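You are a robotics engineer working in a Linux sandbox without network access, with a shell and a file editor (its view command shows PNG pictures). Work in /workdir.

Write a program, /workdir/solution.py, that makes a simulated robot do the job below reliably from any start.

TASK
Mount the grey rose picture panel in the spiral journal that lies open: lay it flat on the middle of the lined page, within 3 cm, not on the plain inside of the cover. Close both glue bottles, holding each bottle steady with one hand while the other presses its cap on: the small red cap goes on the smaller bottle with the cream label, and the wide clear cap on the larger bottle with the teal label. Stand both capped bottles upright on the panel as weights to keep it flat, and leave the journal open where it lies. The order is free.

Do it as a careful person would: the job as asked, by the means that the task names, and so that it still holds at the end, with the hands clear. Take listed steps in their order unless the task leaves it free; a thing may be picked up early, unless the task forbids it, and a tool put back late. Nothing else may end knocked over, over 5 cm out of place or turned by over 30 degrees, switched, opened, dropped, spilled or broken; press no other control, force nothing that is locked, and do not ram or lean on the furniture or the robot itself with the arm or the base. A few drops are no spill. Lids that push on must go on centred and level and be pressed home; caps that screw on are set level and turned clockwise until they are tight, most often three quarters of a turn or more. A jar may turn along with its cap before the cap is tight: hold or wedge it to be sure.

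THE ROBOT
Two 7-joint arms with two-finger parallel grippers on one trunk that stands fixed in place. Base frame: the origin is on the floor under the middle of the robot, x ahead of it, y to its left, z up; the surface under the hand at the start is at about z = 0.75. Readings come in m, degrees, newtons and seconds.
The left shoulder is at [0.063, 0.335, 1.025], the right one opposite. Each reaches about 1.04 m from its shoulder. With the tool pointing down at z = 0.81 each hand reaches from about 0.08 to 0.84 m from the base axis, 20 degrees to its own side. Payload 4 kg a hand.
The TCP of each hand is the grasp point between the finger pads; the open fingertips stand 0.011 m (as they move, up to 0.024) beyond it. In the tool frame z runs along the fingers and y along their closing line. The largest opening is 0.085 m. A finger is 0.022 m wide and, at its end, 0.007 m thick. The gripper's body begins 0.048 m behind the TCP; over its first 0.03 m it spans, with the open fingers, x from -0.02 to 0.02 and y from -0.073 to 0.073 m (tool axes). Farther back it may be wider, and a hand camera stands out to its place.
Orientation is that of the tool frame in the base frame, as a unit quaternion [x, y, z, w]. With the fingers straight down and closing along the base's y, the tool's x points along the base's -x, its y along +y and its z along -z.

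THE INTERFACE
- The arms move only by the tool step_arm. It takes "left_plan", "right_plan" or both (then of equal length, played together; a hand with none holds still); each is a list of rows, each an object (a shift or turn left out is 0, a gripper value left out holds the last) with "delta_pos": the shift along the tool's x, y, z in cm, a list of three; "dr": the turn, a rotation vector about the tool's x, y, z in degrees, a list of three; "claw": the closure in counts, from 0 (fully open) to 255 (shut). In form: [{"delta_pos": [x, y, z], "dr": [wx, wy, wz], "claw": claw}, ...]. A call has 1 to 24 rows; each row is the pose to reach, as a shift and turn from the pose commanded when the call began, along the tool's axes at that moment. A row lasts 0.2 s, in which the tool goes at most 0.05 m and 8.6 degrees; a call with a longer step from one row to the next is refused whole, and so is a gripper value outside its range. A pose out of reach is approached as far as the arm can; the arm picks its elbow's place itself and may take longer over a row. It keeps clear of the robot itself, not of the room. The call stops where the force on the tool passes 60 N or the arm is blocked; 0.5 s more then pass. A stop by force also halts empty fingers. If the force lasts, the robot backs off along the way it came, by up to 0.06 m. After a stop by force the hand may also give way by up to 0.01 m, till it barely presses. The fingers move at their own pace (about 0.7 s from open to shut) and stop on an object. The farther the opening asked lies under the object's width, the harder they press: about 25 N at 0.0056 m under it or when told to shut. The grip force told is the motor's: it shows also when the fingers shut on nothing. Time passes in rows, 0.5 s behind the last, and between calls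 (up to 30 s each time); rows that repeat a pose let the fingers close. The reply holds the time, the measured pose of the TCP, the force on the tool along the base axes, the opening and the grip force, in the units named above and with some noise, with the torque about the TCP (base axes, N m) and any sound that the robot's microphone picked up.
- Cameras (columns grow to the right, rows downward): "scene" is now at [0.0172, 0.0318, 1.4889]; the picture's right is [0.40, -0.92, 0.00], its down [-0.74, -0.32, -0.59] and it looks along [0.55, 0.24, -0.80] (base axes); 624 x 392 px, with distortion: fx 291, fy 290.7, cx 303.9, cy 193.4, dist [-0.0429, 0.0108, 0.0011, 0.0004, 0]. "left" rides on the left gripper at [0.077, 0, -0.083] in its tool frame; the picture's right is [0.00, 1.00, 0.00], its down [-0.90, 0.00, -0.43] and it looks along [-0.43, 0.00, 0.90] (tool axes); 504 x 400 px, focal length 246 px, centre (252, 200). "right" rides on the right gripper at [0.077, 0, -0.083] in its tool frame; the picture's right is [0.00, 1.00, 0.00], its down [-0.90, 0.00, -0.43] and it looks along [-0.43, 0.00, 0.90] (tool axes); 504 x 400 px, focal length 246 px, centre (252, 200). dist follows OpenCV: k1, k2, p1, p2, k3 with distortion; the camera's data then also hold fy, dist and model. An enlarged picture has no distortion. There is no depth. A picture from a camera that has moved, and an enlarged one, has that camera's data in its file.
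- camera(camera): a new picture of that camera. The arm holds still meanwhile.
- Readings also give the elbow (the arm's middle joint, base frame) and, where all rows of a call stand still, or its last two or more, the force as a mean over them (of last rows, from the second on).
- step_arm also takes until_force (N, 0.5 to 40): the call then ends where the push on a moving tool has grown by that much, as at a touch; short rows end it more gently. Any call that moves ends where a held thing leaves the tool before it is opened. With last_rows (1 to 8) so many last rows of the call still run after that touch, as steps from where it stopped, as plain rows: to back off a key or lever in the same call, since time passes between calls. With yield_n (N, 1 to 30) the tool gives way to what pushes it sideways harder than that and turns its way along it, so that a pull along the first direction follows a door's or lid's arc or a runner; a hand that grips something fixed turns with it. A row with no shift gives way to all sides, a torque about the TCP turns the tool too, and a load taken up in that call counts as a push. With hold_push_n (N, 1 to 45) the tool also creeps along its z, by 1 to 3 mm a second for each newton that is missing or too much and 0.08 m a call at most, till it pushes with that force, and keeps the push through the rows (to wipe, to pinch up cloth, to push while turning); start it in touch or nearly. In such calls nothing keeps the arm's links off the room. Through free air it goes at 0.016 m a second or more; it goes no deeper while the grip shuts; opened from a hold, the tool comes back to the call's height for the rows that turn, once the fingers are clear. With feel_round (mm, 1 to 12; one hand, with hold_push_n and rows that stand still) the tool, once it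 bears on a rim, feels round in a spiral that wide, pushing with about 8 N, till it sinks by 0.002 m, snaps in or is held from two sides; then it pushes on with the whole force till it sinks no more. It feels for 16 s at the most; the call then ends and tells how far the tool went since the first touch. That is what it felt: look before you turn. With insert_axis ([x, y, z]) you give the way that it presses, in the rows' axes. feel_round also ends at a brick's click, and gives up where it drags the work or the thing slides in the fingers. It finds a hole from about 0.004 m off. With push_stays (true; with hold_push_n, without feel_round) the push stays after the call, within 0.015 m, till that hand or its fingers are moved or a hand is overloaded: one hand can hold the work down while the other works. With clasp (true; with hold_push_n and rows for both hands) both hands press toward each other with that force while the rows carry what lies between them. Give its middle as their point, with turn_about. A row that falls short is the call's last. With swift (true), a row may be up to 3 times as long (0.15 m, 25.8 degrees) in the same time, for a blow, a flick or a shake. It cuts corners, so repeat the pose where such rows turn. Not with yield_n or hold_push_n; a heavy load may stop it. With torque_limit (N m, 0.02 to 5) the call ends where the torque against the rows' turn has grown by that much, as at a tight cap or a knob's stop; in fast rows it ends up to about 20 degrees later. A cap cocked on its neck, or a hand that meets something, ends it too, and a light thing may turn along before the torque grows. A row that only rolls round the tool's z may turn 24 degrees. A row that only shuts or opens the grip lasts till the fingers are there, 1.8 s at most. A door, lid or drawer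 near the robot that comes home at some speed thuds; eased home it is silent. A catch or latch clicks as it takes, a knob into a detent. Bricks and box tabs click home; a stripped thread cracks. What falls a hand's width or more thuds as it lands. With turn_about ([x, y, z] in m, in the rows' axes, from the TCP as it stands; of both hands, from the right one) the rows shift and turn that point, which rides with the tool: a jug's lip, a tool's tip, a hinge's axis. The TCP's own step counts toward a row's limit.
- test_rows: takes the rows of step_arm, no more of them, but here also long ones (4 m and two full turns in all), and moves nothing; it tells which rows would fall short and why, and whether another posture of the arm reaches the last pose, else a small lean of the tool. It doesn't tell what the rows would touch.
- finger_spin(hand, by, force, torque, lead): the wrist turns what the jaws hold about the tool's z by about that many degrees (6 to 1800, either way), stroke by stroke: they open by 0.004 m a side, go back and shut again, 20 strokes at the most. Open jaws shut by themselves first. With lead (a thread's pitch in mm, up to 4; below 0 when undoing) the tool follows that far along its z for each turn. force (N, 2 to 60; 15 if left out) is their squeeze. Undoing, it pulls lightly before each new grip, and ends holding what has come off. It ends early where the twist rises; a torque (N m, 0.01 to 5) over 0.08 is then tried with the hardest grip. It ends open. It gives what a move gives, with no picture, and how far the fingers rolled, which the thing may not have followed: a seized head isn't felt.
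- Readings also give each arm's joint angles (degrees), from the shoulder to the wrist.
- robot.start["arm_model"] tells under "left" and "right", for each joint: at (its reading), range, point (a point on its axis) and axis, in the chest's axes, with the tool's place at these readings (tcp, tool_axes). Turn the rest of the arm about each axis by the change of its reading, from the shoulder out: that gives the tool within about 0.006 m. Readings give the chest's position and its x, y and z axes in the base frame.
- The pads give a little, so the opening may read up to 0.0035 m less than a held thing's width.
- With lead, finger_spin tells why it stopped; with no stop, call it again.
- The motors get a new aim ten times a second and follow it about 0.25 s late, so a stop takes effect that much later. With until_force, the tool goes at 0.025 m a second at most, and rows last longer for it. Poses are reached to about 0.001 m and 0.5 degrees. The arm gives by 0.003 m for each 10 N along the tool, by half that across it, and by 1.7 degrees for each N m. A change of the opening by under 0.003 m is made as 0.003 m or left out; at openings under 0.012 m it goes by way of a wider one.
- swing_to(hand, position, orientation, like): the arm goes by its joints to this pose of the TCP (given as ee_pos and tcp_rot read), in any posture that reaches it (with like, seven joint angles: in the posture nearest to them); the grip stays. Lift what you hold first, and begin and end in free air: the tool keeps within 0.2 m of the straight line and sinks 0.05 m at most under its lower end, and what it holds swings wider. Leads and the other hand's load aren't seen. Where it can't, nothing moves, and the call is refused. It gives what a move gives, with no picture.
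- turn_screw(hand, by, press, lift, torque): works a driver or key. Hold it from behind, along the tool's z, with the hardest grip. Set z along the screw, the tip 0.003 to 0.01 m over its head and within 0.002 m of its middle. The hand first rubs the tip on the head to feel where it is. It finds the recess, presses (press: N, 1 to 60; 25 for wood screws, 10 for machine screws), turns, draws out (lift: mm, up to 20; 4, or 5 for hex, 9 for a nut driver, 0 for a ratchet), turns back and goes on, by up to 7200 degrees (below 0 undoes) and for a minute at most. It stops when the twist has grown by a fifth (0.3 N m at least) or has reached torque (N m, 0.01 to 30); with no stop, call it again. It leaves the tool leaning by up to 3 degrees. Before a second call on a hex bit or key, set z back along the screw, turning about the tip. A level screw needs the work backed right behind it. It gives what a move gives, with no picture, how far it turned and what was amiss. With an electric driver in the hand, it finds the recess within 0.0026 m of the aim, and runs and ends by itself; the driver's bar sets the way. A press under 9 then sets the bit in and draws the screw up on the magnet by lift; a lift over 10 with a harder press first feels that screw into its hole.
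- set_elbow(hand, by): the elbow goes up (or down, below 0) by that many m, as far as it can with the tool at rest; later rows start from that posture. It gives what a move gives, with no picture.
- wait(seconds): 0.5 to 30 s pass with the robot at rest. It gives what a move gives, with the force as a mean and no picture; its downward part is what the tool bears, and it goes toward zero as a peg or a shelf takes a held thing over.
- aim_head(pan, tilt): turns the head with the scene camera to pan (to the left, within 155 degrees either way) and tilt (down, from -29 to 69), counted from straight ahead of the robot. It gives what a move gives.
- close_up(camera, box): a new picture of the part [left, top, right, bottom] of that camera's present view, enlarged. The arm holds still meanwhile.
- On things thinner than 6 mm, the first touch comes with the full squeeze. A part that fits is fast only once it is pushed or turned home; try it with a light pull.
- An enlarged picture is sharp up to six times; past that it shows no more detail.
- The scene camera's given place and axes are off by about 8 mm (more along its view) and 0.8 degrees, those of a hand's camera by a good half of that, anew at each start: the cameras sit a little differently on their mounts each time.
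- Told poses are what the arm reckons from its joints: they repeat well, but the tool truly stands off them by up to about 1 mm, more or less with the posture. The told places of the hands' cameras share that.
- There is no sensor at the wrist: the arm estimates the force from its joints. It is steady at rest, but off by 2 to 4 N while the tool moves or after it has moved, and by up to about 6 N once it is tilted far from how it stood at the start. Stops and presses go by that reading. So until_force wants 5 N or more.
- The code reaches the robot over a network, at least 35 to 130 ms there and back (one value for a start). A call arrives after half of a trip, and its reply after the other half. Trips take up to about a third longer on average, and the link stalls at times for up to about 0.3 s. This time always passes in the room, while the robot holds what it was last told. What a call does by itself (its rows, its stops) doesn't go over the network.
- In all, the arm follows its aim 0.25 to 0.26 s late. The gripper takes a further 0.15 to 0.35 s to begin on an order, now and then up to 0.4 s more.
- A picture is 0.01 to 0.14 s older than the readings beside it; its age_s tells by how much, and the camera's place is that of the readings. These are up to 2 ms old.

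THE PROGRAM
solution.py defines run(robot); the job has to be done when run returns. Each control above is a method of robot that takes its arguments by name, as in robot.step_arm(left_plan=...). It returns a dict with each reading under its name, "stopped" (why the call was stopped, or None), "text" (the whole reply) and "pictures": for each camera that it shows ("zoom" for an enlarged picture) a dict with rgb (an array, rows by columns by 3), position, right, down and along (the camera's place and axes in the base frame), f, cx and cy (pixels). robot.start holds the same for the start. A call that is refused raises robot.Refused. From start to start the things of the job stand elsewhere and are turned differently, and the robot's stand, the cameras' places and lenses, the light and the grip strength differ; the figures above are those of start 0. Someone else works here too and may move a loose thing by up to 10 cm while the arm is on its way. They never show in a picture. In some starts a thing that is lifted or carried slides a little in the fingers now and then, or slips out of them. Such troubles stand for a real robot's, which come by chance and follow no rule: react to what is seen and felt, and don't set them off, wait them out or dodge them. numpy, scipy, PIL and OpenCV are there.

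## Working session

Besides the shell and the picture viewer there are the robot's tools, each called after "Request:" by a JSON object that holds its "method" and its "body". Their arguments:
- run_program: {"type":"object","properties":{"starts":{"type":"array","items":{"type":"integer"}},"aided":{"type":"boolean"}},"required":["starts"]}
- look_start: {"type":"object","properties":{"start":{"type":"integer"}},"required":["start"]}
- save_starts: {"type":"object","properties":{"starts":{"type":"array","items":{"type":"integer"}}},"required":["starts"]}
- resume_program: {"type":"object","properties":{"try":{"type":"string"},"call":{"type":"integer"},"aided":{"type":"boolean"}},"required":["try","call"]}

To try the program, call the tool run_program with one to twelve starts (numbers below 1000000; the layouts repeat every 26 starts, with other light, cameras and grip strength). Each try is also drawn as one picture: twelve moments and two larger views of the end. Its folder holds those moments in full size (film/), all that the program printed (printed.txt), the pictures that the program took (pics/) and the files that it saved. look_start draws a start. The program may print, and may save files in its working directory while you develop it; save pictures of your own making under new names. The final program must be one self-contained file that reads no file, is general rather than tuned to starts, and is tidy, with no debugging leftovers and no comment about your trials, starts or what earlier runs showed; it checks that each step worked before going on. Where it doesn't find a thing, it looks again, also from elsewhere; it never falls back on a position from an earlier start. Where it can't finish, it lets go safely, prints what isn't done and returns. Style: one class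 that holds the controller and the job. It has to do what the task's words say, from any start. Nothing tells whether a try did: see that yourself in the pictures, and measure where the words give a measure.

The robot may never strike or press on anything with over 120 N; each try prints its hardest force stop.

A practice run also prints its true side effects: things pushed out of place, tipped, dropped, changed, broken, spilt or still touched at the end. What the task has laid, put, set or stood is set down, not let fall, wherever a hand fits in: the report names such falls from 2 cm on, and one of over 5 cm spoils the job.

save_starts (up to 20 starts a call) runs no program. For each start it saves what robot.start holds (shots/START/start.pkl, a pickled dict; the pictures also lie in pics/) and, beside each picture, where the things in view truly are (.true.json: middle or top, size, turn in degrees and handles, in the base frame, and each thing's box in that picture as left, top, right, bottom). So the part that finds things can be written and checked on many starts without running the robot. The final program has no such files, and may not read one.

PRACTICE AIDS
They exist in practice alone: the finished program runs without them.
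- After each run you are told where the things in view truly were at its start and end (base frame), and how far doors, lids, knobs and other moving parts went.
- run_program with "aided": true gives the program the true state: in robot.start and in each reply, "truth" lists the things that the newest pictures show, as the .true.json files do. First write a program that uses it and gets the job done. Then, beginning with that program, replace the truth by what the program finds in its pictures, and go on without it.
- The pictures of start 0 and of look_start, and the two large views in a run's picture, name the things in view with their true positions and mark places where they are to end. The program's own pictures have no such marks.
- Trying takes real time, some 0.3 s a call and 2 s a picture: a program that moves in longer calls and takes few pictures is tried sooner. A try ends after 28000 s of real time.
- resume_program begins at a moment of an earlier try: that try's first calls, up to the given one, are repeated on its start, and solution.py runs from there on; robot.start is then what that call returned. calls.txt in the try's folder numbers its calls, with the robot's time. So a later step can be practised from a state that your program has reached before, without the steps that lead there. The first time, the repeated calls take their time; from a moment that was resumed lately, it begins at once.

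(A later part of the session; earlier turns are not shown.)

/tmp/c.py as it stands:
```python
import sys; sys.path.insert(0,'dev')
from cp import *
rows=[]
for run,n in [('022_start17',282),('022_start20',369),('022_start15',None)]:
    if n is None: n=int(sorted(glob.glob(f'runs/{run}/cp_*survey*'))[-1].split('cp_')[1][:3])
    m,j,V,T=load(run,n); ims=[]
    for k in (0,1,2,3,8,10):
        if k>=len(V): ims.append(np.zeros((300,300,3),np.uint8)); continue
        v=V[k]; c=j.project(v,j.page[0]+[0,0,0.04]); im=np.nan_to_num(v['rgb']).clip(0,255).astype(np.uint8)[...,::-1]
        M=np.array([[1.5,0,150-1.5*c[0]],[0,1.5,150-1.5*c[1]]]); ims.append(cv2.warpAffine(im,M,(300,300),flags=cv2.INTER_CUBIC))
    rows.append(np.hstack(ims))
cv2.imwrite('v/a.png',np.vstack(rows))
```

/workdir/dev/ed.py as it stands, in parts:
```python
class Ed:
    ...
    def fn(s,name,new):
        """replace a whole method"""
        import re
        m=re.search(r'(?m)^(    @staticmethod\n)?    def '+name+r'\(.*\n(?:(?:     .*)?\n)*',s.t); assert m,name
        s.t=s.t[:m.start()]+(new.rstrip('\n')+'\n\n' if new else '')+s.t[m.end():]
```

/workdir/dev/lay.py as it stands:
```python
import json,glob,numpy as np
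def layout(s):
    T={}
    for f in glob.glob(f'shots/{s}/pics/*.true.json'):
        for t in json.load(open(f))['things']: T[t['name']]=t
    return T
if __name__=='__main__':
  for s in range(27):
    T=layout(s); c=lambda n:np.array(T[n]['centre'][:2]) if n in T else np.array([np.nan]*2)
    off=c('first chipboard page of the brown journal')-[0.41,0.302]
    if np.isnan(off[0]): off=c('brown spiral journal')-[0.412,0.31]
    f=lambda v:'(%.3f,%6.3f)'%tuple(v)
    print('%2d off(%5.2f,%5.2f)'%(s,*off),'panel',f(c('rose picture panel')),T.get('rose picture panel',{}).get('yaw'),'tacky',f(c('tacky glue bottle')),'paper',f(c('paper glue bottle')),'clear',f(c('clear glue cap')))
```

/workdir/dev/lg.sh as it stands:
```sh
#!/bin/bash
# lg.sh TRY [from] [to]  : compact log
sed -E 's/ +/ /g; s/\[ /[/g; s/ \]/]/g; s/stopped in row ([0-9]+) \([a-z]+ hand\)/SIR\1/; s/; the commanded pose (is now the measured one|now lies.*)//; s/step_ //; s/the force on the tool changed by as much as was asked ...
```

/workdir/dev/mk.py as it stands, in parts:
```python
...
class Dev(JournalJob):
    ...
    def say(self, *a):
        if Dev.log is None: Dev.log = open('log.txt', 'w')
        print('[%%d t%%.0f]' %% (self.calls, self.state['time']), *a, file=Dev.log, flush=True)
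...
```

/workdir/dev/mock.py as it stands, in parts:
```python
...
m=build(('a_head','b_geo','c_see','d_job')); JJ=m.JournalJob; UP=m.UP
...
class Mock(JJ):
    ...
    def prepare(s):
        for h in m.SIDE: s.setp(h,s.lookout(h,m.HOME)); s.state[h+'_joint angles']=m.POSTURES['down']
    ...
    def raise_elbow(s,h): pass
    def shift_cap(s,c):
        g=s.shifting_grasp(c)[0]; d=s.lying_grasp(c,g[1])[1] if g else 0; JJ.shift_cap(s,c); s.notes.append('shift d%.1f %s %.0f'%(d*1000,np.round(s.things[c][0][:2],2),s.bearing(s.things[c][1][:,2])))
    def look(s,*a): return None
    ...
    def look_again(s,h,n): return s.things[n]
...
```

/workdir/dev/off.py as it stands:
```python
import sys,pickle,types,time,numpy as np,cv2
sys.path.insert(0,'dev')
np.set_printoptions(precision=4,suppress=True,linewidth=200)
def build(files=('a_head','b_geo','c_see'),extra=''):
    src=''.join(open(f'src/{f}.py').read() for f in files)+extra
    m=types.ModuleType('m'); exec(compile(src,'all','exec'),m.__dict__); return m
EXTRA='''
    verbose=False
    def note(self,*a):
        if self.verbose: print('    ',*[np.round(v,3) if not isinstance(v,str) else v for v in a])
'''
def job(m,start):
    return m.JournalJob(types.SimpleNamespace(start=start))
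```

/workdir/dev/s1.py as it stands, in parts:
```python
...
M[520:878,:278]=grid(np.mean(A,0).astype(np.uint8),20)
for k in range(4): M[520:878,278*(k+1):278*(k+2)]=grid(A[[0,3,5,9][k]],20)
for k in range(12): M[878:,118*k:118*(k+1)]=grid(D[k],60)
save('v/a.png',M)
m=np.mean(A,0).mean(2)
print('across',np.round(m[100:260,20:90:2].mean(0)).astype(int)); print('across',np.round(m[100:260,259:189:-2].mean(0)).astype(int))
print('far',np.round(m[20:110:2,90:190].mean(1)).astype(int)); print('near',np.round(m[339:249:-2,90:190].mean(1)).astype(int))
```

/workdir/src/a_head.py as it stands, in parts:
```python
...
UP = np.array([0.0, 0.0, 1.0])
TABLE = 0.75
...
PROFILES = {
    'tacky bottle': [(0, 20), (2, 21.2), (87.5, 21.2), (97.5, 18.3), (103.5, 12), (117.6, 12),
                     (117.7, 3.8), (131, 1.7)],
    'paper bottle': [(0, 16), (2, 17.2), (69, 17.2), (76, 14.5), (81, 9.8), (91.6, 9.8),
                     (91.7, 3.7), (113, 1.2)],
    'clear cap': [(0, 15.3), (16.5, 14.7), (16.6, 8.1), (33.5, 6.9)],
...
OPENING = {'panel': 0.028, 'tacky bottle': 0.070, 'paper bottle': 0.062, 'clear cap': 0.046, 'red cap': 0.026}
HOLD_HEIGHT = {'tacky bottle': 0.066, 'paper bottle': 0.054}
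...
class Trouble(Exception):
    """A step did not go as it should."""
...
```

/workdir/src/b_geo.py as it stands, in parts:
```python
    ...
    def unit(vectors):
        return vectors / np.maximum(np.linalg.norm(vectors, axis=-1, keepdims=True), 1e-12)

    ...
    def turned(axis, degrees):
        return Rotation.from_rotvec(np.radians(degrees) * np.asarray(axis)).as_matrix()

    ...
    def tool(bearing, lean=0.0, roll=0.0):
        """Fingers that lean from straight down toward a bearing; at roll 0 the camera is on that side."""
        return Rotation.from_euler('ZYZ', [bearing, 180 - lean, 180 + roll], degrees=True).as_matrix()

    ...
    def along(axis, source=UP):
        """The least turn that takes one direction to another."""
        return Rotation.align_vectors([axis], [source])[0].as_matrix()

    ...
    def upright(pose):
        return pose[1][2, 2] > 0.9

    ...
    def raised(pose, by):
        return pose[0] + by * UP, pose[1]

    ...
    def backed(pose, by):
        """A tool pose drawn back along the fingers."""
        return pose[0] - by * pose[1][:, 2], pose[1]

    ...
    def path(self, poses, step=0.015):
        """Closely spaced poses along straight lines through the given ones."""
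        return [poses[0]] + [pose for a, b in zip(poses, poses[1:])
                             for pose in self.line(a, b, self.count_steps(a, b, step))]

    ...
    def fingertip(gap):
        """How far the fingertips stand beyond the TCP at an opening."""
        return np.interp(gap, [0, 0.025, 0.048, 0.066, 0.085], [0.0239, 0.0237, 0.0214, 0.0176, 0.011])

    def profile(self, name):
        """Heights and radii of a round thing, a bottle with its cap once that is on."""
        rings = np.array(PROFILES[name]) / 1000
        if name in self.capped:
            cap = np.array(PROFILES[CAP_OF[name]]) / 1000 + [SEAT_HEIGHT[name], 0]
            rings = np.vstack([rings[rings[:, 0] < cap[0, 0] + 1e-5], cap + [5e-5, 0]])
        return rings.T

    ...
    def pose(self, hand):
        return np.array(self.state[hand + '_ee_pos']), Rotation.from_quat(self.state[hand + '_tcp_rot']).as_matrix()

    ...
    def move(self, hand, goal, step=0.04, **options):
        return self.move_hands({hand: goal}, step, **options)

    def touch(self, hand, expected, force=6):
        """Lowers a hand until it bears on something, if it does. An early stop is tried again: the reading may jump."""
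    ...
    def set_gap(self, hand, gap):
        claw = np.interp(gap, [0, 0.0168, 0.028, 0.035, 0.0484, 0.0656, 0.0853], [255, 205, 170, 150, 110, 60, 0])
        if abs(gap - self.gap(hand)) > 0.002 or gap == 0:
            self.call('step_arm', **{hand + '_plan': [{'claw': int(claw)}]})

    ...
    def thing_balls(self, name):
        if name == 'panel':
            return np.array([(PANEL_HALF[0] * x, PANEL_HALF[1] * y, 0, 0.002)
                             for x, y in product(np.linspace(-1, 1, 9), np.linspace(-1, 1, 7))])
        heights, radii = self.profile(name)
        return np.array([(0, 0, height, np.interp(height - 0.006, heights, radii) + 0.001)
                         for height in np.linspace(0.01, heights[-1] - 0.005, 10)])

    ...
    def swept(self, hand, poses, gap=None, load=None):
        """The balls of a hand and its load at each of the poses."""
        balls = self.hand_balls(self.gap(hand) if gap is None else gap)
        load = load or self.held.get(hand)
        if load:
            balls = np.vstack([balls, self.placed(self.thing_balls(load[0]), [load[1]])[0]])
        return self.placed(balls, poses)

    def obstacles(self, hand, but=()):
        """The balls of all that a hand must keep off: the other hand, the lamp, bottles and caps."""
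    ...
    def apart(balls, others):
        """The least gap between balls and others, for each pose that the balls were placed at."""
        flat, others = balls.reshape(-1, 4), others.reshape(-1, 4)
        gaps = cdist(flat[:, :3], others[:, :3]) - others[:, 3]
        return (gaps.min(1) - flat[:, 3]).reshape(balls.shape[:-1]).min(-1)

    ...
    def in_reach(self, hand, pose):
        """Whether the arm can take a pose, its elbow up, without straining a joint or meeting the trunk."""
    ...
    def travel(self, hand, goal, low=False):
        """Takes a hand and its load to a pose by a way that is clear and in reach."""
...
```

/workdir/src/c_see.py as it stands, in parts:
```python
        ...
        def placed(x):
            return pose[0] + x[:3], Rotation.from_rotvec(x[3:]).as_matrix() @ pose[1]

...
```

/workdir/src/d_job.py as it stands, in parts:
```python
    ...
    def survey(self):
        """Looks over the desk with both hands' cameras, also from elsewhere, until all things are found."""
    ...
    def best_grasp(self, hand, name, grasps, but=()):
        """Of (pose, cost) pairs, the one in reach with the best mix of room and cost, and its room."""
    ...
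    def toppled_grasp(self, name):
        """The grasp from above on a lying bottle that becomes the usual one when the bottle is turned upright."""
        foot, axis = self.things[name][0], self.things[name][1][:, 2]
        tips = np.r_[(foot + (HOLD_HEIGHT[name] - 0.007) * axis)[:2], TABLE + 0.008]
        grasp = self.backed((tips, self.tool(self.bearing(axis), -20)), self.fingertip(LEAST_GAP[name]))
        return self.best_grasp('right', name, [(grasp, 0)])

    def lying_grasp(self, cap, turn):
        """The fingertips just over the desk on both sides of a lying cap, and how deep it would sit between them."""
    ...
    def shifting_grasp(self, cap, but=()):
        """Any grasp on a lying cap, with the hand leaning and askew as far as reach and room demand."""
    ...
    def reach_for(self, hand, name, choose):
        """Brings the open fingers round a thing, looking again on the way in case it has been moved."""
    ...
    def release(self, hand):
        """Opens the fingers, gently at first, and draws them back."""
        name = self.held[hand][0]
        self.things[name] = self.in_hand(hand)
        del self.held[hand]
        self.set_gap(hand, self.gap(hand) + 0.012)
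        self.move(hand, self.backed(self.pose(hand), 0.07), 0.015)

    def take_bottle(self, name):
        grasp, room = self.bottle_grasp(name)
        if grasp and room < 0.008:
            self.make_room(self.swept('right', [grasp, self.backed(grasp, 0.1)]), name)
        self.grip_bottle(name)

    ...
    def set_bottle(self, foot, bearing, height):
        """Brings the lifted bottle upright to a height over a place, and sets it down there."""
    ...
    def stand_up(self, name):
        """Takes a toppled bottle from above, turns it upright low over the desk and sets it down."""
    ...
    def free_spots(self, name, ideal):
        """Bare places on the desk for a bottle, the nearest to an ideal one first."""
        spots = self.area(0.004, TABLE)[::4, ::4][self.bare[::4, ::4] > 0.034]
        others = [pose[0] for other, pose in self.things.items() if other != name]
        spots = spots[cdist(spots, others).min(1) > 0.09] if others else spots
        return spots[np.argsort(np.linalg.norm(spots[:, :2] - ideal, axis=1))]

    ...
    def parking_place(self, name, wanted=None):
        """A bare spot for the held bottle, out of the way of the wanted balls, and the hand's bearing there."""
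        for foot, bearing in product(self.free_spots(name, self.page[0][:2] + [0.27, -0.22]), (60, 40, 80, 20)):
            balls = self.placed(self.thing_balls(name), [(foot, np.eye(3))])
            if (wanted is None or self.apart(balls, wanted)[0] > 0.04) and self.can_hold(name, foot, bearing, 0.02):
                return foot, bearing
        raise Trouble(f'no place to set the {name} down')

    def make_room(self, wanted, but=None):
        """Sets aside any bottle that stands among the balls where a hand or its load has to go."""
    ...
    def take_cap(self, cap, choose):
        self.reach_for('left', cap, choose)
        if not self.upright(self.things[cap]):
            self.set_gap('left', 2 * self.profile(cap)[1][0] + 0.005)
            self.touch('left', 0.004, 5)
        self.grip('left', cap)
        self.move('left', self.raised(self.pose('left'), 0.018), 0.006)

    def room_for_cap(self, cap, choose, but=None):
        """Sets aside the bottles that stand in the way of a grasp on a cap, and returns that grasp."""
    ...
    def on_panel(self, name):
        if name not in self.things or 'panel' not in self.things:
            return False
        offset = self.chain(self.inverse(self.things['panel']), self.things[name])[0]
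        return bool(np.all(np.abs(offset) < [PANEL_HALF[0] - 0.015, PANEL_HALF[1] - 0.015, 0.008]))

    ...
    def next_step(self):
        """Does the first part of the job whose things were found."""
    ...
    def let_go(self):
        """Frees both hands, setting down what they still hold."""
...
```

```bash
cd /workdir && cp -r src src_029 && cat dev/mk.py dev/mkc.sh dev/l.sh; ls runs | tail -12; ls runs/028*58* 2>/dev/null | head -60
```

```text
"""mk.py dev [resume TRY TAG [code]] | final"""
import sys,re,pickle,base64,glob,zlib
src=''.join(open(f'/workdir/src/{f}.py').read() for f in ('a_head','b_geo','c_see','d_job'))
HOOKS=r'''

import pickle, base64, zlib, traceback
np.set_printoptions(precision=3, suppress=True, linewidth=200)
KEYS = ('mount', 'things', 'held', 'capped', 'page', 'desk', 'bare', 'lamp')
class Stop(BaseException): pass
ROUNDS = 12
class Dev(JournalJob):
    calls = 0; log = None; STOP = %(stop)r; truth = {}
    def say(self, *a):
        if Dev.log is None: Dev.log = open('log.txt', 'w')
        print('[%%d t%%.0f]' %% (self.calls, self.state['time']), *a, file=Dev.log, flush=True)
    def note(self, *a):
        self.say(*[v if isinstance(v, (str, type(None), bool, np.bool_)) else np.round(v, 3) for v in a])
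    def call(self, control, **kw):
        r = JournalJob.call(self, control, **kw); self.calls += 1
        for t in r.get('truth') or []: self.truth[t['name']] = t
        extra = [l for l in r['text'].split('\n') if not l.startswith(('time', 'left_', 'right_', 'chest', 'head pan', 'left joints', 'right joints', 'truth'))]
        if control in ('step_arm', 'swing_to'):
            for h in SIDE:
                if h + '_plan' in kw or kw.get('hand') == h:
                    self.say('  ', control[:5], h, np.array(r[h + '_ee_pos']), 'q', np.round(r[h + '_joint angles']).astype(int), 'F', r[h + '_ft_force'], 'gap', r[h + '_finger_gap'], self.slid(h, r), ' | '.join(extra)[:300])
        return r
    def slid(self, h, r):
        N = {'panel': 'rose picture panel', 'tacky bottle': 'tacky glue bottle', 'paper bottle': 'paper glue bottle', 'clear cap': 'clear glue cap', 'red cap': 'red nozzle cap'}
        if h not in self.held: return ''
        n = self.held[h][0]; t = [t for t in r.get('truth') or [] if t['name'] == N.get(n)]
        if not t: return 'H'
        p = self.in_hand(h); c = p[0] + p[1][:, 2] * (0 if n == 'panel' else PROFILES[n][-1][0] / 2000)
        return 'H%%s/%%s' %% (np.round(1000 * (np.array(t[0]['centre']) - c)).astype(int), t[0].get('tilt'))
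    def checkpoint(self, tag, views=None):
        self.say('== checkpoint', tag)
        d = {k: getattr(self, k) for k in self.__dict__ if k not in ('robot', 'calls', 'state')}
        d['state'] = {k: v for k, v in self.state.items() if k != 'pictures'}
        pack = None if views is None else [{k: (v.astype(np.float16) if k == 'rgb' else v) for k, v in w.items() if k != 'whole'} for w in views]
        open('cp_%%03d_%%s.pkl' %% (self.calls, tag), 'wb').write(zlib.compress(pickle.dumps({'job': d, 'views': pack, 'truth': dict(self.truth)}), 1))
    def debug_trouble(self):
        self.say(traceback.format_exc()[-700:])
        self.checkpoint('trouble')
        if self.STOP: raise Stop
def run(robot):
    job = Dev(robot)
    try:
%(body)s
    except Stop: print('stopped for debugging')
    print('calls', job.calls, 'time', job.state['time'])
'''
if sys.argv[1]=='final':
    src=re.sub(r'(?m)^ *self\.(note|checkpoint|debug_trouble)\(.*\)\n','',src)
else:
    body='        job.run()'
    if len(sys.argv)>2:
        f=glob.glob(f'/workdir/runs/{sys.argv[2]}/cp_{sys.argv[3]}*.pkl')[0]
        d=pickle.loads(zlib.decompress(open(f,'rb').read()))['job']; d.pop('state'); n=int(f.split('cp_')[1][:3])
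        blob=base64.b64encode(zlib.compress(pickle.dumps(d))).decode()
        code=sys.argv[4] if len(sys.argv)>4 else ''
        body=f"        job.__dict__.update(pickle.loads(zlib.decompress(base64.b64decode({blob!r})))); job.calls = {n}; Dev.prepare = lambda s: None\n"
        if code: body+=f"        try: {code}\n        except Trouble as e: print('Trouble', e); job.debug_trouble(); job.let_go()\n"
        body+="        job.run()"
        print('resume at call',n)
    src+=HOOKS%dict(stop=sys.argv[1]=='stop',body=body)
open('/workdir/solution.py','w').write(src); compile(src,'s','exec'); print(len(src.splitlines()),'lines')
#!/bin/bash
# mkc.sh MODE TRY NNN codefile
python3 /workdir/dev/mk.py $1 $2 $3 "exec($(python3 -c "import sys;print(repr(open(sys.argv[1]).read()))" $4), dict(globals(), job=job))"
#!/bin/bash
dev/lg.sh $1 $2 $3 ${4:-170} | grep -v "^ " | grep -Ev "\] (candidate|bottle|red left|red right|edge|lamp|closer|page) " | grep -v '^$'
026_start56
026_start57
026_start58
026_start59
026_start60
027_start60
028_start20
028_start43
028_start5
028_start52
028_start57
028_start58
calls.txt
cp_014_survey.pkl
cp_016_step.pkl
cp_047_pushed.pkl
cp_084_survey.pkl
cp_086_shifted.pkl
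cp_086_step.pkl
cp_092_again.pkl
cp_094_again.pkl
cp_106_again.pkl
cp_108_again.pkl
cp_110_held.pkl
cp_115_again.pkl
cp_117_again.pkl
cp_131_capped.pkl
cp_157_survey.pkl
cp_159_step.pkl
cp_165_again.pkl
cp_167_again.pkl
cp_178_again.pkl
cp_182_shifted.pkl
cp_190_again.pkl
cp_192_again.pkl
cp_204_again.pkl
cp_206_again.pkl
cp_208_held.pkl
cp_213_again.pkl
cp_215_again.pkl
cp_226_trouble.pkl
cp_258_survey.pkl
cp_260_shifted.pkl
cp_260_step.pkl
cp_266_again.pkl
cp_268_again.pkl
cp_282_again.pkl
cp_284_again.pkl
cp_286_held.pkl
cp_291_again.pkl
cp_293_again.pkl
cp_304_trouble.pkl
cp_336_survey.pkl
cp_338_shifted.pkl
cp_338_step.pkl
cp_344_again.pkl
cp_346_again.pkl
cp_351_trouble.pkl
cp_372_survey.pkl
cp_381_survey.pkl
cp_383_step.pkl
cp_383_trouble.pkl
cp_398_survey.pkl
cp_407_survey.pkl
cp_409_step.pkl
cp_409_trouble.pkl
cp_424_survey.pkl
cp_433_survey.pkl
cp_435_step.pkl
cp_435_trouble.pkl
cp_450_survey.pkl
cp_459_survey.pkl
```

```bash
cd /workdir && cat > /tmp/topple.py <<'EOF'
def lay(name, b, spot):
    job.take_bottle(name)
    job.move('right', job.raised(job.pose('right'), 0.05), 0.01)
    job.travel('right', (np.r_[spot[:2], TABLE + 0.12], job.tool(35, -20)), low=True)
    job.travel('right', (np.r_[spot[:2], TABLE + 0.12], job.tool(b, -20)), low=True)
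    job.move('right', (np.r_[spot[:2], TABLE + 0.045], job.tool(b, -20)), 0.01)
    job.touch('right', 0.012, 5)
    job.release('right')
    job.things.pop(name)
    job.move('right', job.raised(job.pose('right'), 0.1))
    job.move('right', (job.pose('right')[0], job.tool(35, -20)))
for name, b in PLAN:
    spot = job.page[0] + [0.2, -0.25, 0]
    job.say('LAY', name, b)
    lay(name, b, spot)
    job.survey()
    job.say('FOUND', job.things.get(name), [t for k, t in job.truth.items() if name.split()[0] in k])
    job.next_step()
    job.let_go()
    job.survey()
    job.say('AFTER', job.things.get(name), [t for k, t in job.truth.items() if name.split()[0] in k])
raise Stop
EOF
(echo "PLAN=[('paper bottle',0),('paper bottle',170),('tacky bottle',-90)]"; cat /tmp/topple.py) > /tmp/c.py && dev/mkc.sh stop 028_start58 016 /tmp/c.py; dev/l.sh 028_start58 14 17
```

```text
resume at call 16
1630 lines
[14 t21] == checkpoint survey
[14 t21] panel [0.454 -0.083 0.751] 0.715 0.965
[16 t31] left [0.46 0.399 1.079] q [-14 13 -4 86 1 81 9] F [1.0, 1.6, 1.0] gap 0.0851 
[16 t31] right [0.46 -0.4 1.081] q [-13 13 -4 85 1 82 9] F [-0.1, 2.5, -0.1] gap 0.0851 
[16 t31] survey [0.409 0.301 0.766] tacky bottle [0.813 0.139 0.75] paper bottle [0.793 -0.013 0.75] clear cap [0.521 0.151 0.75] red cap [0.818 0.239 0.759] panel [0.454
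[16 t31] == checkpoint step
[16 t31] overhang [43.898 278.443 -0.] -0.141
[17 t33] right [0.46 -0.399 1.081] q [-13 13 -4 85 1 82 9] F [0.0, 2.7, -0.4] gap 0.0665 
```

Request:
{"method": "resume_program", "body": {"try": "028_start58", "call": 16, "aided": true}}

```text
start 58: the program ran to its end; ended at 57 s after 13 calls; force stops 0; side effects: paper glue is still touched; picture: runs/029_start58/film.png
truly, at the start (base frame, m): rose picture panel middle [0.449, -0.083, 0.751], turned -90.0 degrees; first chipboard page of the brown journal middle [0.41, 0.302, 0.765], turned to -0.0 degrees (shut 0.0, open 180.0); paper glue bottle middle [0.79, -0.012, 0.806], turned 32.0 degrees; tacky glue bottle middle [0.809, 0.139, 0.815], turned 100.0 degrees; pencil middle [0.575, -0.27, 0.754], turned -87.0 degrees; bone folder middle [0.595, -0.083, 0.752], turned 82.0 degrees; second chipboard page of the brown journal middle [0.41, 0.302, 0.762], turned to -0.0 degrees (shut 0.0, open 180.0); third chipboard page of the brown journal middle [0.411, 0.302, 0.76], turned to -0.0 degrees (shut 0.0, open 180.0); fourth chipboard page of the brown journal middle [0.41, 0.302, 0.758], turned to -0.0 degrees (shut 0.0, open 180.0); clear glue cap middle [0.52, 0.15, 0.767], turned -90.0 degrees; fifth chipboard page of the brown journal middle [0.41, 0.302, 0.756], turned to -0.0 degrees (shut 0.0, open 180.0); brown spiral journal middle [0.412, 0.31, 0.761], turned -102.0 degrees; eraser middle [0.7, -0.085, 0.756], turned -70.0 degrees; hot glue gun middle [0.854, -0.166, 0.77], turned 90.0 degrees; brown journal cover middle [0.442, 0.451, 0.751], turned to 180.0 degrees (shut 0.0, open 180.0); glue gun trigger middle [0.849, -0.161, 0.77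], slid to -0.0 (shut 0.0, open 0.012)
truly, at the end (base frame, m): rose picture panel middle [0.449, -0.083, 0.751], turned -90.0 degrees; first chipboard page of the brown journal middle [0.41, 0.302, 0.765], turned to -0.0 degrees (shut 0.0, open 180.0); paper glue bottle middle [0.791, -0.012, 0.857], turned 32.0 degrees; tacky glue bottle middle [0.809, 0.139, 0.815], turned 100.0 degrees; eraser middle [0.7, -0.085, 0.756], turned -70.0 degrees; glazed drip tile middle [0.85, -0.15, 0.753], turned -90.0 degrees; hot glue gun middle [0.854, -0.166, 0.77], turned 90.0 degrees; glue stick middle [0.98, -0.03, 0.798], turned -90.0 degrees; bone folder middle [0.595, -0.083, 0.752], turned 82.0 degrees; red nozzle cap middle [0.814, 0.224, 0.756], turned 102.0 degrees; green desk lamp middle [0.98, 0.157, 0.941], turned -90.0 degrees; gold stud middle [0.651, 0.221, 0.754], turned -90.0 degrees; lamp shade middle [0.942, 0.135, 1.064], turned to 0.0 degrees (shut -35.0, open 20.0); lamp switch middle [0.954, 0.234, 0.784], turned to -0.0 degrees (shut 0.0, open 45.0); small pale pink paper rose middle [0.75, 0.288, 0.759], turned 96.0 degrees; clear glue cap middle [0.52, 0.15, 0.767], turned -90.0 degrees
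truly, parts that move: first chipboard page of the brown journal turns from 0 (shut) to 180 (open) degrees: -0 at the start, -0 to -0 on the way, -0 at the end; second chipboard page of the brown journal turns from 0 (shut) to 180 (open) degrees: -0 at the start, -0 to -0 on the way, -0 at the end; third chipboard page of the brown journal turns from 0 (shut) to 180 (open) degrees: -0 at the start, -0 to -0 on the way, -0 at the end; fourth chipboard page of the brown journal turns from 0 (shut) to 180 (open) degrees: -0 at the start, -0 to -0 on the way, -0 at the end; fifth chipboard page of the brown journal turns from 0 (shut) to 180 (open) degrees: -0 at the start, -0 to -0 on the way, -0 at the end; brown journal cover turns from 0 (shut) to 180 (open) degrees: 180 at the start, 180 to 180 on the way, 180 at the end; glue gun trigger slides from 0 (shut) to 12 (open) mm: -0 at the start, -0 to -0 on the way, -0 at the end; lamp shade turns from -35 (shut) to 20 (open) degrees: 0 at the start, 0 to 0 on the way, 0 at the end
Trouble no clear way for the right hand
stopped for debugging
calls 29 time 57.4
```

```bash
cd /workdir && dev/lg.sh 029_start58 16 40 260 | tail -30; cat > /tmp/mt.py <<'EOF'
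import sys; sys.path.insert(0,'dev')
from mock import *
import io,contextlib,collections
res=collections.Counter()
for n in eval(sys.argv[1]):
  for name in ('paper bottle','tacky bottle'):
    for where in ('start','station','page'):
      line=''
      for b in range(-180,180,30):
        J=Mock(n); J.prepare(); J.survey(); Mock.verbose=False
        r=m.PROFILES[name][1][1]/1000
        p={'start':J.things[name][0],'station':J.page[0]+[0.17,-0.25,0],'page':J.page[0]+[0.04,-0.2,0]}[where]
        if where!='start': J.things['panel']=J.raised(J.page,0.001)
        ax=J.turned(UP,b)[:,0]
        J.things[name]=(np.r_[p[:2],0.75+r]+0.01*ax,J.turned(UP,b)@J.along([1,0,0]))
        if any(J.apart(J.placed(J.thing_balls(name),[J.things[name]]),J.placed(J.thing_balls(o),[J.things[o]]))[0]<0 for o in J.things if o not in (name,'panel')): line+=' -'; continue
        J.survey()
        try: J.stand_up(name); line+=' o'
        except m.Trouble as e: line+=' '+{'no room':'R','no clea':'W','no plac':'P'}.get(str(e)[:7],'?')+(str(traceback.extract_tb(e.__traceback__)[1].lineno-J.stand_up.__code__.co_firstlineno) if 'way' in str(e) else '')
      print(n,name,where,line)
EOF
python3 /tmp/mt.py '[6,9,7,11]'
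```

```text
[16 t31] LAY paper bottle 0
[17 t38] swing right [0.62 -0.1 1.03] q [-28 35 -45 120 44 -29 -4] F [0.5, 0.6, -1.2] gap 0.0851 
[18 t39] right [0.62 -0.1 1.03] q [-28 35 -45 120 44 -29 -4] F [0.4, 0.6, -1.1] gap 0.0623 
[19 t39] way right 3
[20 t42] right [0.744 -0.096 0.964] q [-35 92 -98 85 72 30 22] F [-0.6, 1.8, -0.7] gap 0.0619 
[21 t45] elbow [0.387 -0.573 1.132] [-35.1 76.1 -75.5 85.1 14.3 14.6 63.9]
[22 t46] right [0.744 -0.097 0.84] q [-35 91 -74 84 21 11 72] F [0.1, 2.1, -0.5] gap 0.0623 
[23 t50] elbow [0.42 -0.509 1.149] [-25.5 73.4 -43.9 84.6 -75.8 26.5 147.9]
[24 t50] == checkpoint again
[24 t50] again paper bottle [-0.864 3.361 0.] 0.886
[25 t52] right [0.771 -0.044 0.817] q [-18 78 -44 77 -76 25 146] F [-1.4, 0.6, 0.2] gap 0.0619 
[26 t52] == checkpoint again
[26 t52] again paper bottle [-0.049 -0.28 0.] 0.827
[27 t54] right [0.791 -0.013 0.805] q [-13 80 -42 70 -75 25 143] F [-1.2, 1.5, 0.6] gap 0.0623 
[28 t56] right [0.791 -0.012 0.805] q [-13 80 -43 70 -75 25 143] F [-1.3, 1.3, 0.5] gap 0.0333 
[28 t56] grip paper bottle 33.3 [-51.115 -0.546 21.823]
[29 t57] right [0.79 -0.013 0.856] q [-13 74 -42 72 -74 25 137] F [0.2, 0.8, -2.4] gap 0.0333 H[0 -2 0]/0 
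[29 t57] ^^^^^^^^^^^^^^^^^^^^^^^^^^^^^^^^^^^^^^^^^^^^^^^^^^^^^^^^^^^^^^^^^^^^^^^^^^^^^^^^^^^^^^^^^^^^^^^^^^^^^^^^^^^^^^^^^^^^^^^^^^^^^^^^^^^^^^^^^^^^^^^^^^^^^^^^^^^^^^^^^^^^^^^^^^^^^^^^^^^^^^^^^^^^^^^^^^^^^^^^^^^^^^^^^^^^^^^^^^^^^^^^^^^^^^^^^^^^^^^^^^^^^^^^^^^
 File "<string>", line 16, in <module>
 File "<string>", line 5, in lay
 File "solution.py", line 405, in travel
 raise Trouble(f'no clear way for the {hand} hand')
<run_path>.Trouble: no clear way for the right hand

[29 t57] == checkpoint trouble
6 paper bottle start  W7 W7 W7 R R R R R R R R W7
6 paper bottle station  o o o o W7 R R R R R - W7
6 paper bottle page  o o o o o o R - R R o o
6 tacky bottle start  R W7 R R R R R R R - R R
6 tacky bottle station  o o o o W7 R R R R R - R
6 tacky bottle page  o o o o o o R - - R o o
9 paper bottle start  o o o o o R R - R o o o
9 paper bottle station  - o o o o R - - - - - -
9 paper bottle page  o o o o o R - - R o o o
9 tacky bottle start  - R o o o R R R R R - -
9 tacky bottle station  o o o o o R R R R R - R
9 tacky bottle page  - - - - - - - - - - - -
7 paper bottle start  R R R R R R R R R R R R
7 paper bottle station  W7 W7 W7 W7 W7 R R R R R - W7
7 paper bottle page  o o o o o W7 R - R R W7 o
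7 tacky bottle start  W7 W7 W7 R R R R - R R R R
7 tacky bottle station  W7 W7 W7 W7 W7 R R R R R - R
7 tacky bottle page  o o o o o W7 R - - R W7 o
11 paper bottle start  R R o o o o o o o o o R
11 paper bottle station  o o o o o o R R R R - o
11 paper bottle page  R o o o o o R - R o o o
11 tacky bottle start  W7 W7 W7 R R R R R R - R R
11 tacky bottle station  R R o o o W7 R R R R - R
11 tacky bottle page  R R - - R o R - - o o o
```

```bash
cd /workdir && cat > /tmp/e.py <<'EOF'
import sys; sys.path.insert(0,'dev')
from ed import Ed
with Ed('a_head') as e:
    e.r("""LEAST_GAP = {""","""HAND_FOR = {'tacky bottle': 'right', 'paper bottle': 'right', 'clear cap': 'left', 'red cap': 'left'}
LEAST_GAP = {""")
with Ed('d_job') as e:
    e.fn('toppled_grasp','''    def toppled_grasp(self, name):
        """The grasp from above on a lying bottle that becomes the usual one when the bottle is turned upright."""
        bearing = self.bearing(self.things[name][1][:, 2])
        grasps = [(self.lying_grasp(name, self.tool(bearing, -20))[0], 0)] if -115 < bearing < 160 else []
        return self.best_grasp('right', name, grasps)
''')
    e.fn('lying_grasp','''    def lying_grasp(self, name, turn):
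        """The fingertips just over the desk on both sides of a lying thing, and how deep it would sit between them."""
        origin, axis = self.things[name][0], self.things[name][1][:, 2]
        radius, grip = self.profile(name)[1].max(), origin + (HOLD_HEIGHT.get(name, 0.018) - 0.01) * axis
        middle = grip + 0.007 * np.sign(axis @ turn[:, 0]) * turn[:, 0]
        lowest = middle[2] - 0.011 * abs(turn[2, 0]) - (radius + 0.009) * abs(turn[2, 1])
        depth = (lowest - origin[2] + radius) / -turn[2, 2]
        return (middle + (depth - self.fingertip(2 * radius)) * turn[:, 2] + 0.004 * UP, turn), depth
''')
    e.fn('shifting_grasp','''    def shifting_grasp(self, name, but=()):
        """Any grasp on a lying thing, with the hand leaning and askew as far as reach and room demand."""
        axis, grasps = self.things[name][1][:, 2], []
        for facing, skew, lean, roll in product((1, -1), range(-20, 21, 10), range(-20, 51, 10), range(-20, 21, 4)):
            bearing = self.bearing(facing * axis) + skew
            turn = self.turned(self.turned(UP, bearing)[:, 0], roll) @ self.tool(bearing, lean)
            grasp, depth = self.lying_grasp(name, turn)
            if depth > 0.0015 and abs(bearing) < 130:
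                grasps.append((grasp, 0.0002 * abs(skew) - 4 * min(depth, 0.4 * self.profile(name)[1].max() + 0.0033)))
        return self.best_grasp(HAND_FOR[name], name, grasps, but)
''')
    e.fn('stand_up','''    def stand_up(self, name):
        """Takes a toppled bottle from above, turns it upright low over the desk and sets it down."""
        if self.toppled_grasp(name)[1] < 0.003:
            return self.shift(name, self.page[0][:2] + [0.1, -0.3])
        self.lift(name, self.toppled_grasp)
        self.move('right', self.raised(self.pose('right'), HOLD_HEIGHT[name] - 0.015), 0.01)
        foot, bearing = self.parking_place(name)
        self.travel('right', (np.r_[foot[:2], self.pose('right')[0][2]], self.tool(35, 30)), low=True)
        self.set_bottle(foot, bearing, 0.039)
''')
    e.fn('take_cap','')
    e.fn('room_for_cap','')
    e.fn('shift_cap','')
    e.r('''    # ------------------------------------------------------------------ the panel
''','''    def room_for(self, name, choose, but=None):
        """Sets aside the bottles that stand in the way of a grasp on a thing, and returns that grasp."""
        grasp, room = choose(name, (but,))
        if grasp is None:
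            raise Trouble(f'the {name} is out of reach')
        if room < 0.008:
            self.make_room(self.swept(HAND_FOR[name], [grasp, self.backed(grasp, 0.1)], OPENING[name]), but)
        return choose(name, (but,))[0]

    def lift(self, name, choose):
        """Takes a thing from above; where it lies, the fingertips first feel for the desk."""
        hand = HAND_FOR[name]
        self.reach_for(hand, name, choose)
        if not self.upright(self.things[name]):
            self.set_gap(hand, 2 * self.profile(name)[1].max() + 0.005)
            self.touch(hand, 0.004, 5)
        self.grip(hand, name)
        self.move(hand, self.raised(self.pose(hand), 0.018), 0.006)

    def shift(self, name, ideal):
        """Lays a lying thing on a bare spot where the fingers can come straight down, its top turned to the right."""
        hand, radius = HAND_FOR[name], self.profile(name)[1].max()
        self.room_for(name, self.shifting_grasp)
        self.lift(name, self.shifting_grasp)
        in_hand = self.held[hand][1]
        forward = self.pose(hand)[1][:, 0] * np.sign(in_hand[1][0, 2])
        turn = self.turned(UP, np.clip(-self.bearing(self.turned(UP, 90) @ forward), -80, 80))
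        turn = turn @ self.pose(hand)[1]
        for spot in self.free_spots(name, ideal):
            goal = (spot + (radius + 0.02) * UP - turn @ in_hand[0], turn)
            room = self.apart(self.swept(hand, [goal, self.backed(goal, 0.07)]), self.obstacles(hand)).min()
            if room > 0.03 and self.in_reach(hand, goal) and self.in_reach(hand, (spot + 0.03 * UP, self.tool(0))):
                break
        else:
            raise Trouble(f'no place to lay the {name}')
        self.travel(hand, goal, low=True)
        self.touch(hand, 0.02, 5)
        self.release(hand)
        axis = self.unit(turn @ [np.sign(in_hand[1][0, 2]), 0, 0] * [1, 1, 0]) + self.things[name][1][:, 2] * UP
        self.things[name] = (spot + radius * UP, self.along(self.unit(axis)))
        self.look_again(hand, name)

    # ------------------------------------------------------------------ the panel
''')
    e.r("self.shift_cap(cap)","self.shift(cap, self.page[0][:2] + [0.27, -0.14])")
    e.r("self.room_for_cap(cap, self.cap_grasp, name)","self.room_for(cap, self.cap_grasp, name)")
    e.r("self.take_cap(cap, self.cap_grasp)","self.lift(cap, self.cap_grasp)")
    e.r("if name == but or name not in self.things or self.on_panel(name):","if name == but or name not in self.things or self.on_panel(name) or not self.upright(self.things[name]):")
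EOF
cat dev/ed.py; python3 /tmp/e.py; grep -n "take_cap\|room_for_cap\|shift_cap" src/*.py
python3 - <<'EOF'
import re
s=open('/workdir/dev/mock.py').read()
s=s.replace("def shift_cap(s,c):","def shift(s,c,ideal):").replace("JJ.shift_cap(s,c)","JJ.shift(s,c,ideal)")
open('/workdir/dev/mock.py','w').write(s)
s=open('/tmp/mt.py').read()
s=s.replace("try: J.stand_up(name); line+=' o'","""try:
          for k in range(4):
            J.stand_up(name); J.survey()
            if J.upright(J.things[name]): break
          line+=' '+(str(k) if J.upright(J.things[name]) else 'X')""").replace("-J.stand_up.__code__.co_firstlineno) if 'way'","-J.stand_up.__code__.co_firstlineno) if 'way'").replace("'no plac':'P'","'no plac':'P','the pap':'O','the tac':'O'")
open('/tmp/mt.py','w').write(s)
EOF
python3 /tmp/mt.py '[6,9,7,11]'; python3 dev/mock.py 'range(26)' '[None]' | grep -c OK
```

```text
class Ed:
    def __init__(s,f): s.p=f'/workdir/src/{f}.py' if '/' not in f else f; s.t=open(s.p).read()
    def __enter__(s): return s
    def __exit__(s,k,*a):
        if k is None: open(s.p,'w').write(s.t)
    def r(s,a,b):
        assert s.t.count(a)==1,(s.t.count(a),a); s.t=s.t.replace(a,b)
    def fn(s,name,new):
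        """replace a whole method"""
        import re
        m=re.search(r'(?m)^(    @staticmethod\n)?    def '+name+r'\(.*\n(?:(?:     .*)?\n)*',s.t); assert m,name
        s.t=s.t[:m.start()]+(new.rstrip('\n')+'\n\n' if new else '')+s.t[m.end():]
6 paper bottle start  1 1 1 1 1 1 1 1 1 2 2 0
6 paper bottle station  1 1 1 0 0 1 1 1 1 2 - 0
6 paper bottle page  1 1 1 0 0 0 1 - 1 2 0 0
6 tacky bottle start  1 1 1 1 O 1 1 1 1 - O 1
6 tacky bottle station  1 1 1 0 0 1 1 1 1 2 - 2
6 tacky bottle page  1 1 1 0 0 0 1 - - 2 0 0
9 paper bottle start  1 1 1 0 0 1 1 - 1 0 0 0
9 paper bottle station  - 1 1 0 0 1 - - - - - -
9 paper bottle page  1 1 1 0 0 1 - - 1 0 0 0
9 tacky bottle start  - 1 1 0 0 1 1 1 1 1 - -
9 tacky bottle station  1 1 1 0 0 1 1 1 1 1 - 2
9 tacky bottle page  - - - - - - - - - - - -
7 paper bottle start  1 1 1 O O O O O O O O O
7 paper bottle station  1 1 1 0 0 1 1 1 2 2 - 0
7 paper bottle page  1 1 1 0 0 0 1 - 2 2 0 0
7 tacky bottle start  1 1 1 1 1 1 1 - 2 2 2 2
7 tacky bottle station  1 1 1 0 0 1 1 1 2 2 - 2
7 tacky bottle page  1 1 1 0 0 0 1 - - 2 0 0
11 paper bottle start  1 1 1 0 0 0 0 0 0 0 0 2
11 paper bottle station  1 1 1 0 0 0 1 1 1 1 - 0
11 paper bottle page  1 1 1 0 0 0 1 - 1 0 0 0
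11 tacky bottle start  1 1 1 1 1 1 1 1 2 - 2 2
11 tacky bottle station  1 1 1 0 0 0 1 1 1 1 - 2
11 tacky bottle page  1 1 - - R 0 1 - - 0 0 0
26
```

```bash
cd /workdir && cat > /tmp/topple.py <<'EOF'
def lay(name, b, spot):
    job.take_bottle(name)
    job.move('right', job.raised(job.pose('right'), 0.05), 0.01)
    job.travel('right', (np.r_[spot[:2], TABLE + 0.12], job.tool(35, 30)), low=True)
    job.travel('right', (np.r_[spot[:2], TABLE + 0.12], job.tool(b, -20)), low=True)
    job.move('right', (np.r_[spot[:2], TABLE + 0.045], job.tool(b, -20)), 0.01)
    job.touch('right', 0.022, 5)
    job.release('right')
    job.things.pop(name)
    job.move('right', job.raised(job.pose('right'), 0.1))
    job.move('right', (job.pose('right')[0], job.tool(35, 10)))
for name, b in PLAN:
    spot = job.page[0] + [0.1, -0.25, 0]
    job.say('LAY', name, b)
    lay(name, b, spot)
    for _ in range(4):
        job.survey()
        job.say('FOUND', job.things.get(name), [t for k, t in job.truth.items() if name.split()[0] + ' glue b' in k])
        if job.upright(job.things[name]): break
        job.next_step()
        job.let_go()
raise Stop
EOF
(echo "PLAN=[('paper bottle',-60),('paper bottle',180),('tacky bottle',100)]"; cat /tmp/topple.py) > /tmp/c.py && dev/mkc.sh stop 028_start58 016 /tmp/c.py
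```

```text
resume at call 16
1633 lines
```

Request:
{"method": "resume_program", "body": {"try": "028_start58", "call": 16, "aided": true}}

```text
start 58: the program ran to its end; ended at 156 s after 69 calls; force stops 0; side effects: paper glue is still touched; picture: runs/030_start58/film.png
truly, at the start (base frame, m): rose picture panel middle [0.449, -0.083, 0.751], turned -90.0 degrees; first chipboard page of the brown journal middle [0.41, 0.302, 0.765], turned to -0.0 degrees (shut 0.0, open 180.0); paper glue bottle middle [0.79, -0.012, 0.806], turned 32.0 degrees; tacky glue bottle middle [0.809, 0.139, 0.815], turned 100.0 degrees; pencil middle [0.575, -0.27, 0.754], turned -87.0 degrees; bone folder middle [0.595, -0.083, 0.752], turned 82.0 degrees; second chipboard page of the brown journal middle [0.41, 0.302, 0.762], turned to -0.0 degrees (shut 0.0, open 180.0); third chipboard page of the brown journal middle [0.411, 0.302, 0.76], turned to -0.0 degrees (shut 0.0, open 180.0); fourth chipboard page of the brown journal middle [0.41, 0.302, 0.758], turned to -0.0 degrees (shut 0.0, open 180.0); clear glue cap middle [0.52, 0.15, 0.767], turned -90.0 degrees; fifth chipboard page of the brown journal middle [0.41, 0.302, 0.756], turned to -0.0 degrees (shut 0.0, open 180.0); brown spiral journal middle [0.412, 0.31, 0.761], turned -102.0 degrees; eraser middle [0.7, -0.085, 0.756], turned -70.0 degrees; hot glue gun middle [0.854, -0.166, 0.77], turned 90.0 degrees; brown journal cover middle [0.442, 0.451, 0.751], turned to 180.0 degrees (shut 0.0, open 180.0); glue gun trigger middle [0.849, -0.161, 0.77], slid to -0.0 (shut 0.0, open 0.012)
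truly, at the end (base frame, m): rose picture panel middle [0.449, -0.083, 0.751], turned -90.0 degrees; first chipboard page of the brown journal middle [0.41, 0.302, 0.765], turned to -0.0 degrees (shut 0.0, open 180.0); paper glue bottle middle [0.68, 0.083, 0.808], turned 33.0 degrees; tacky glue bottle middle [0.809, 0.139, 0.815], turned 100.0 degrees; gold stud middle [0.651, 0.221, 0.754], turned -90.0 degrees; clear glue cap middle [0.52, 0.15, 0.767], turned -90.0 degrees; eraser middle [0.7, -0.085, 0.756], turned -70.0 degrees; red nozzle cap middle [0.814, 0.224, 0.756], turned 102.0 degrees; bone folder middle [0.595, -0.083, 0.752], turned 82.0 degrees; small pale pink paper rose middle [0.75, 0.288, 0.759], turned 96.0 degrees; small pale pink paper rose middle [0.716, 0.299, 0.759], turned 89.0 degrees; pale pink paper rosebud middle [0.739, 0.308, 0.758], turned 155.0 degrees; ivory paper rosebud middle [0.706, 0.324, 0.757], turned -12.0 degrees; medium pale pink paper rose middle [0.76, 0.316, 0.76], turned -117.0 degrees; small pale pink paper rose middle [0.728, 0.328, 0.759], turned -120.0 degrees; bag of pale pink roses middle [0.777, 0.308, 0.758]
truly, parts that move: first chipboard page of the brown journal turns from 0 (shut) to 180 (open) degrees: -0 at the start, -0 to -0 on the way, -0 at the end; second chipboard page of the brown journal turns from 0 (shut) to 180 (open) degrees: -0 at the start, -0 to -0 on the way, -0 at the end; third chipboard page of the brown journal turns from 0 (shut) to 180 (open) degrees: -0 at the start, -0 to -0 on the way, -0 at the end; fourth chipboard page of the brown journal turns from 0 (shut) to 180 (open) degrees: -0 at the start, -0 to -0 on the way, -0 at the end; fifth chipboard page of the brown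 journal turns from 0 (shut) to 180 (open) degrees: -0 at the start, -0 to -0 on the way, -0 at the end; brown journal cover turns from 0 (shut) to 180 (open) degrees: 180 at the start, 180 to 180 on the way, 180 at the end; glue gun trigger slides from 0 (shut) to 12 (open) mm: -0 at the start, -0 to -0 on the way, -0 at the end; glue gun switch slides from 0 (shut) to 7 (open) mm: 0 at the start, 0 to 0 on the way, 0 at the end
Trouble the paper bottle slipped in the fingers
stopped for debugging
calls 85 time 156.4
```

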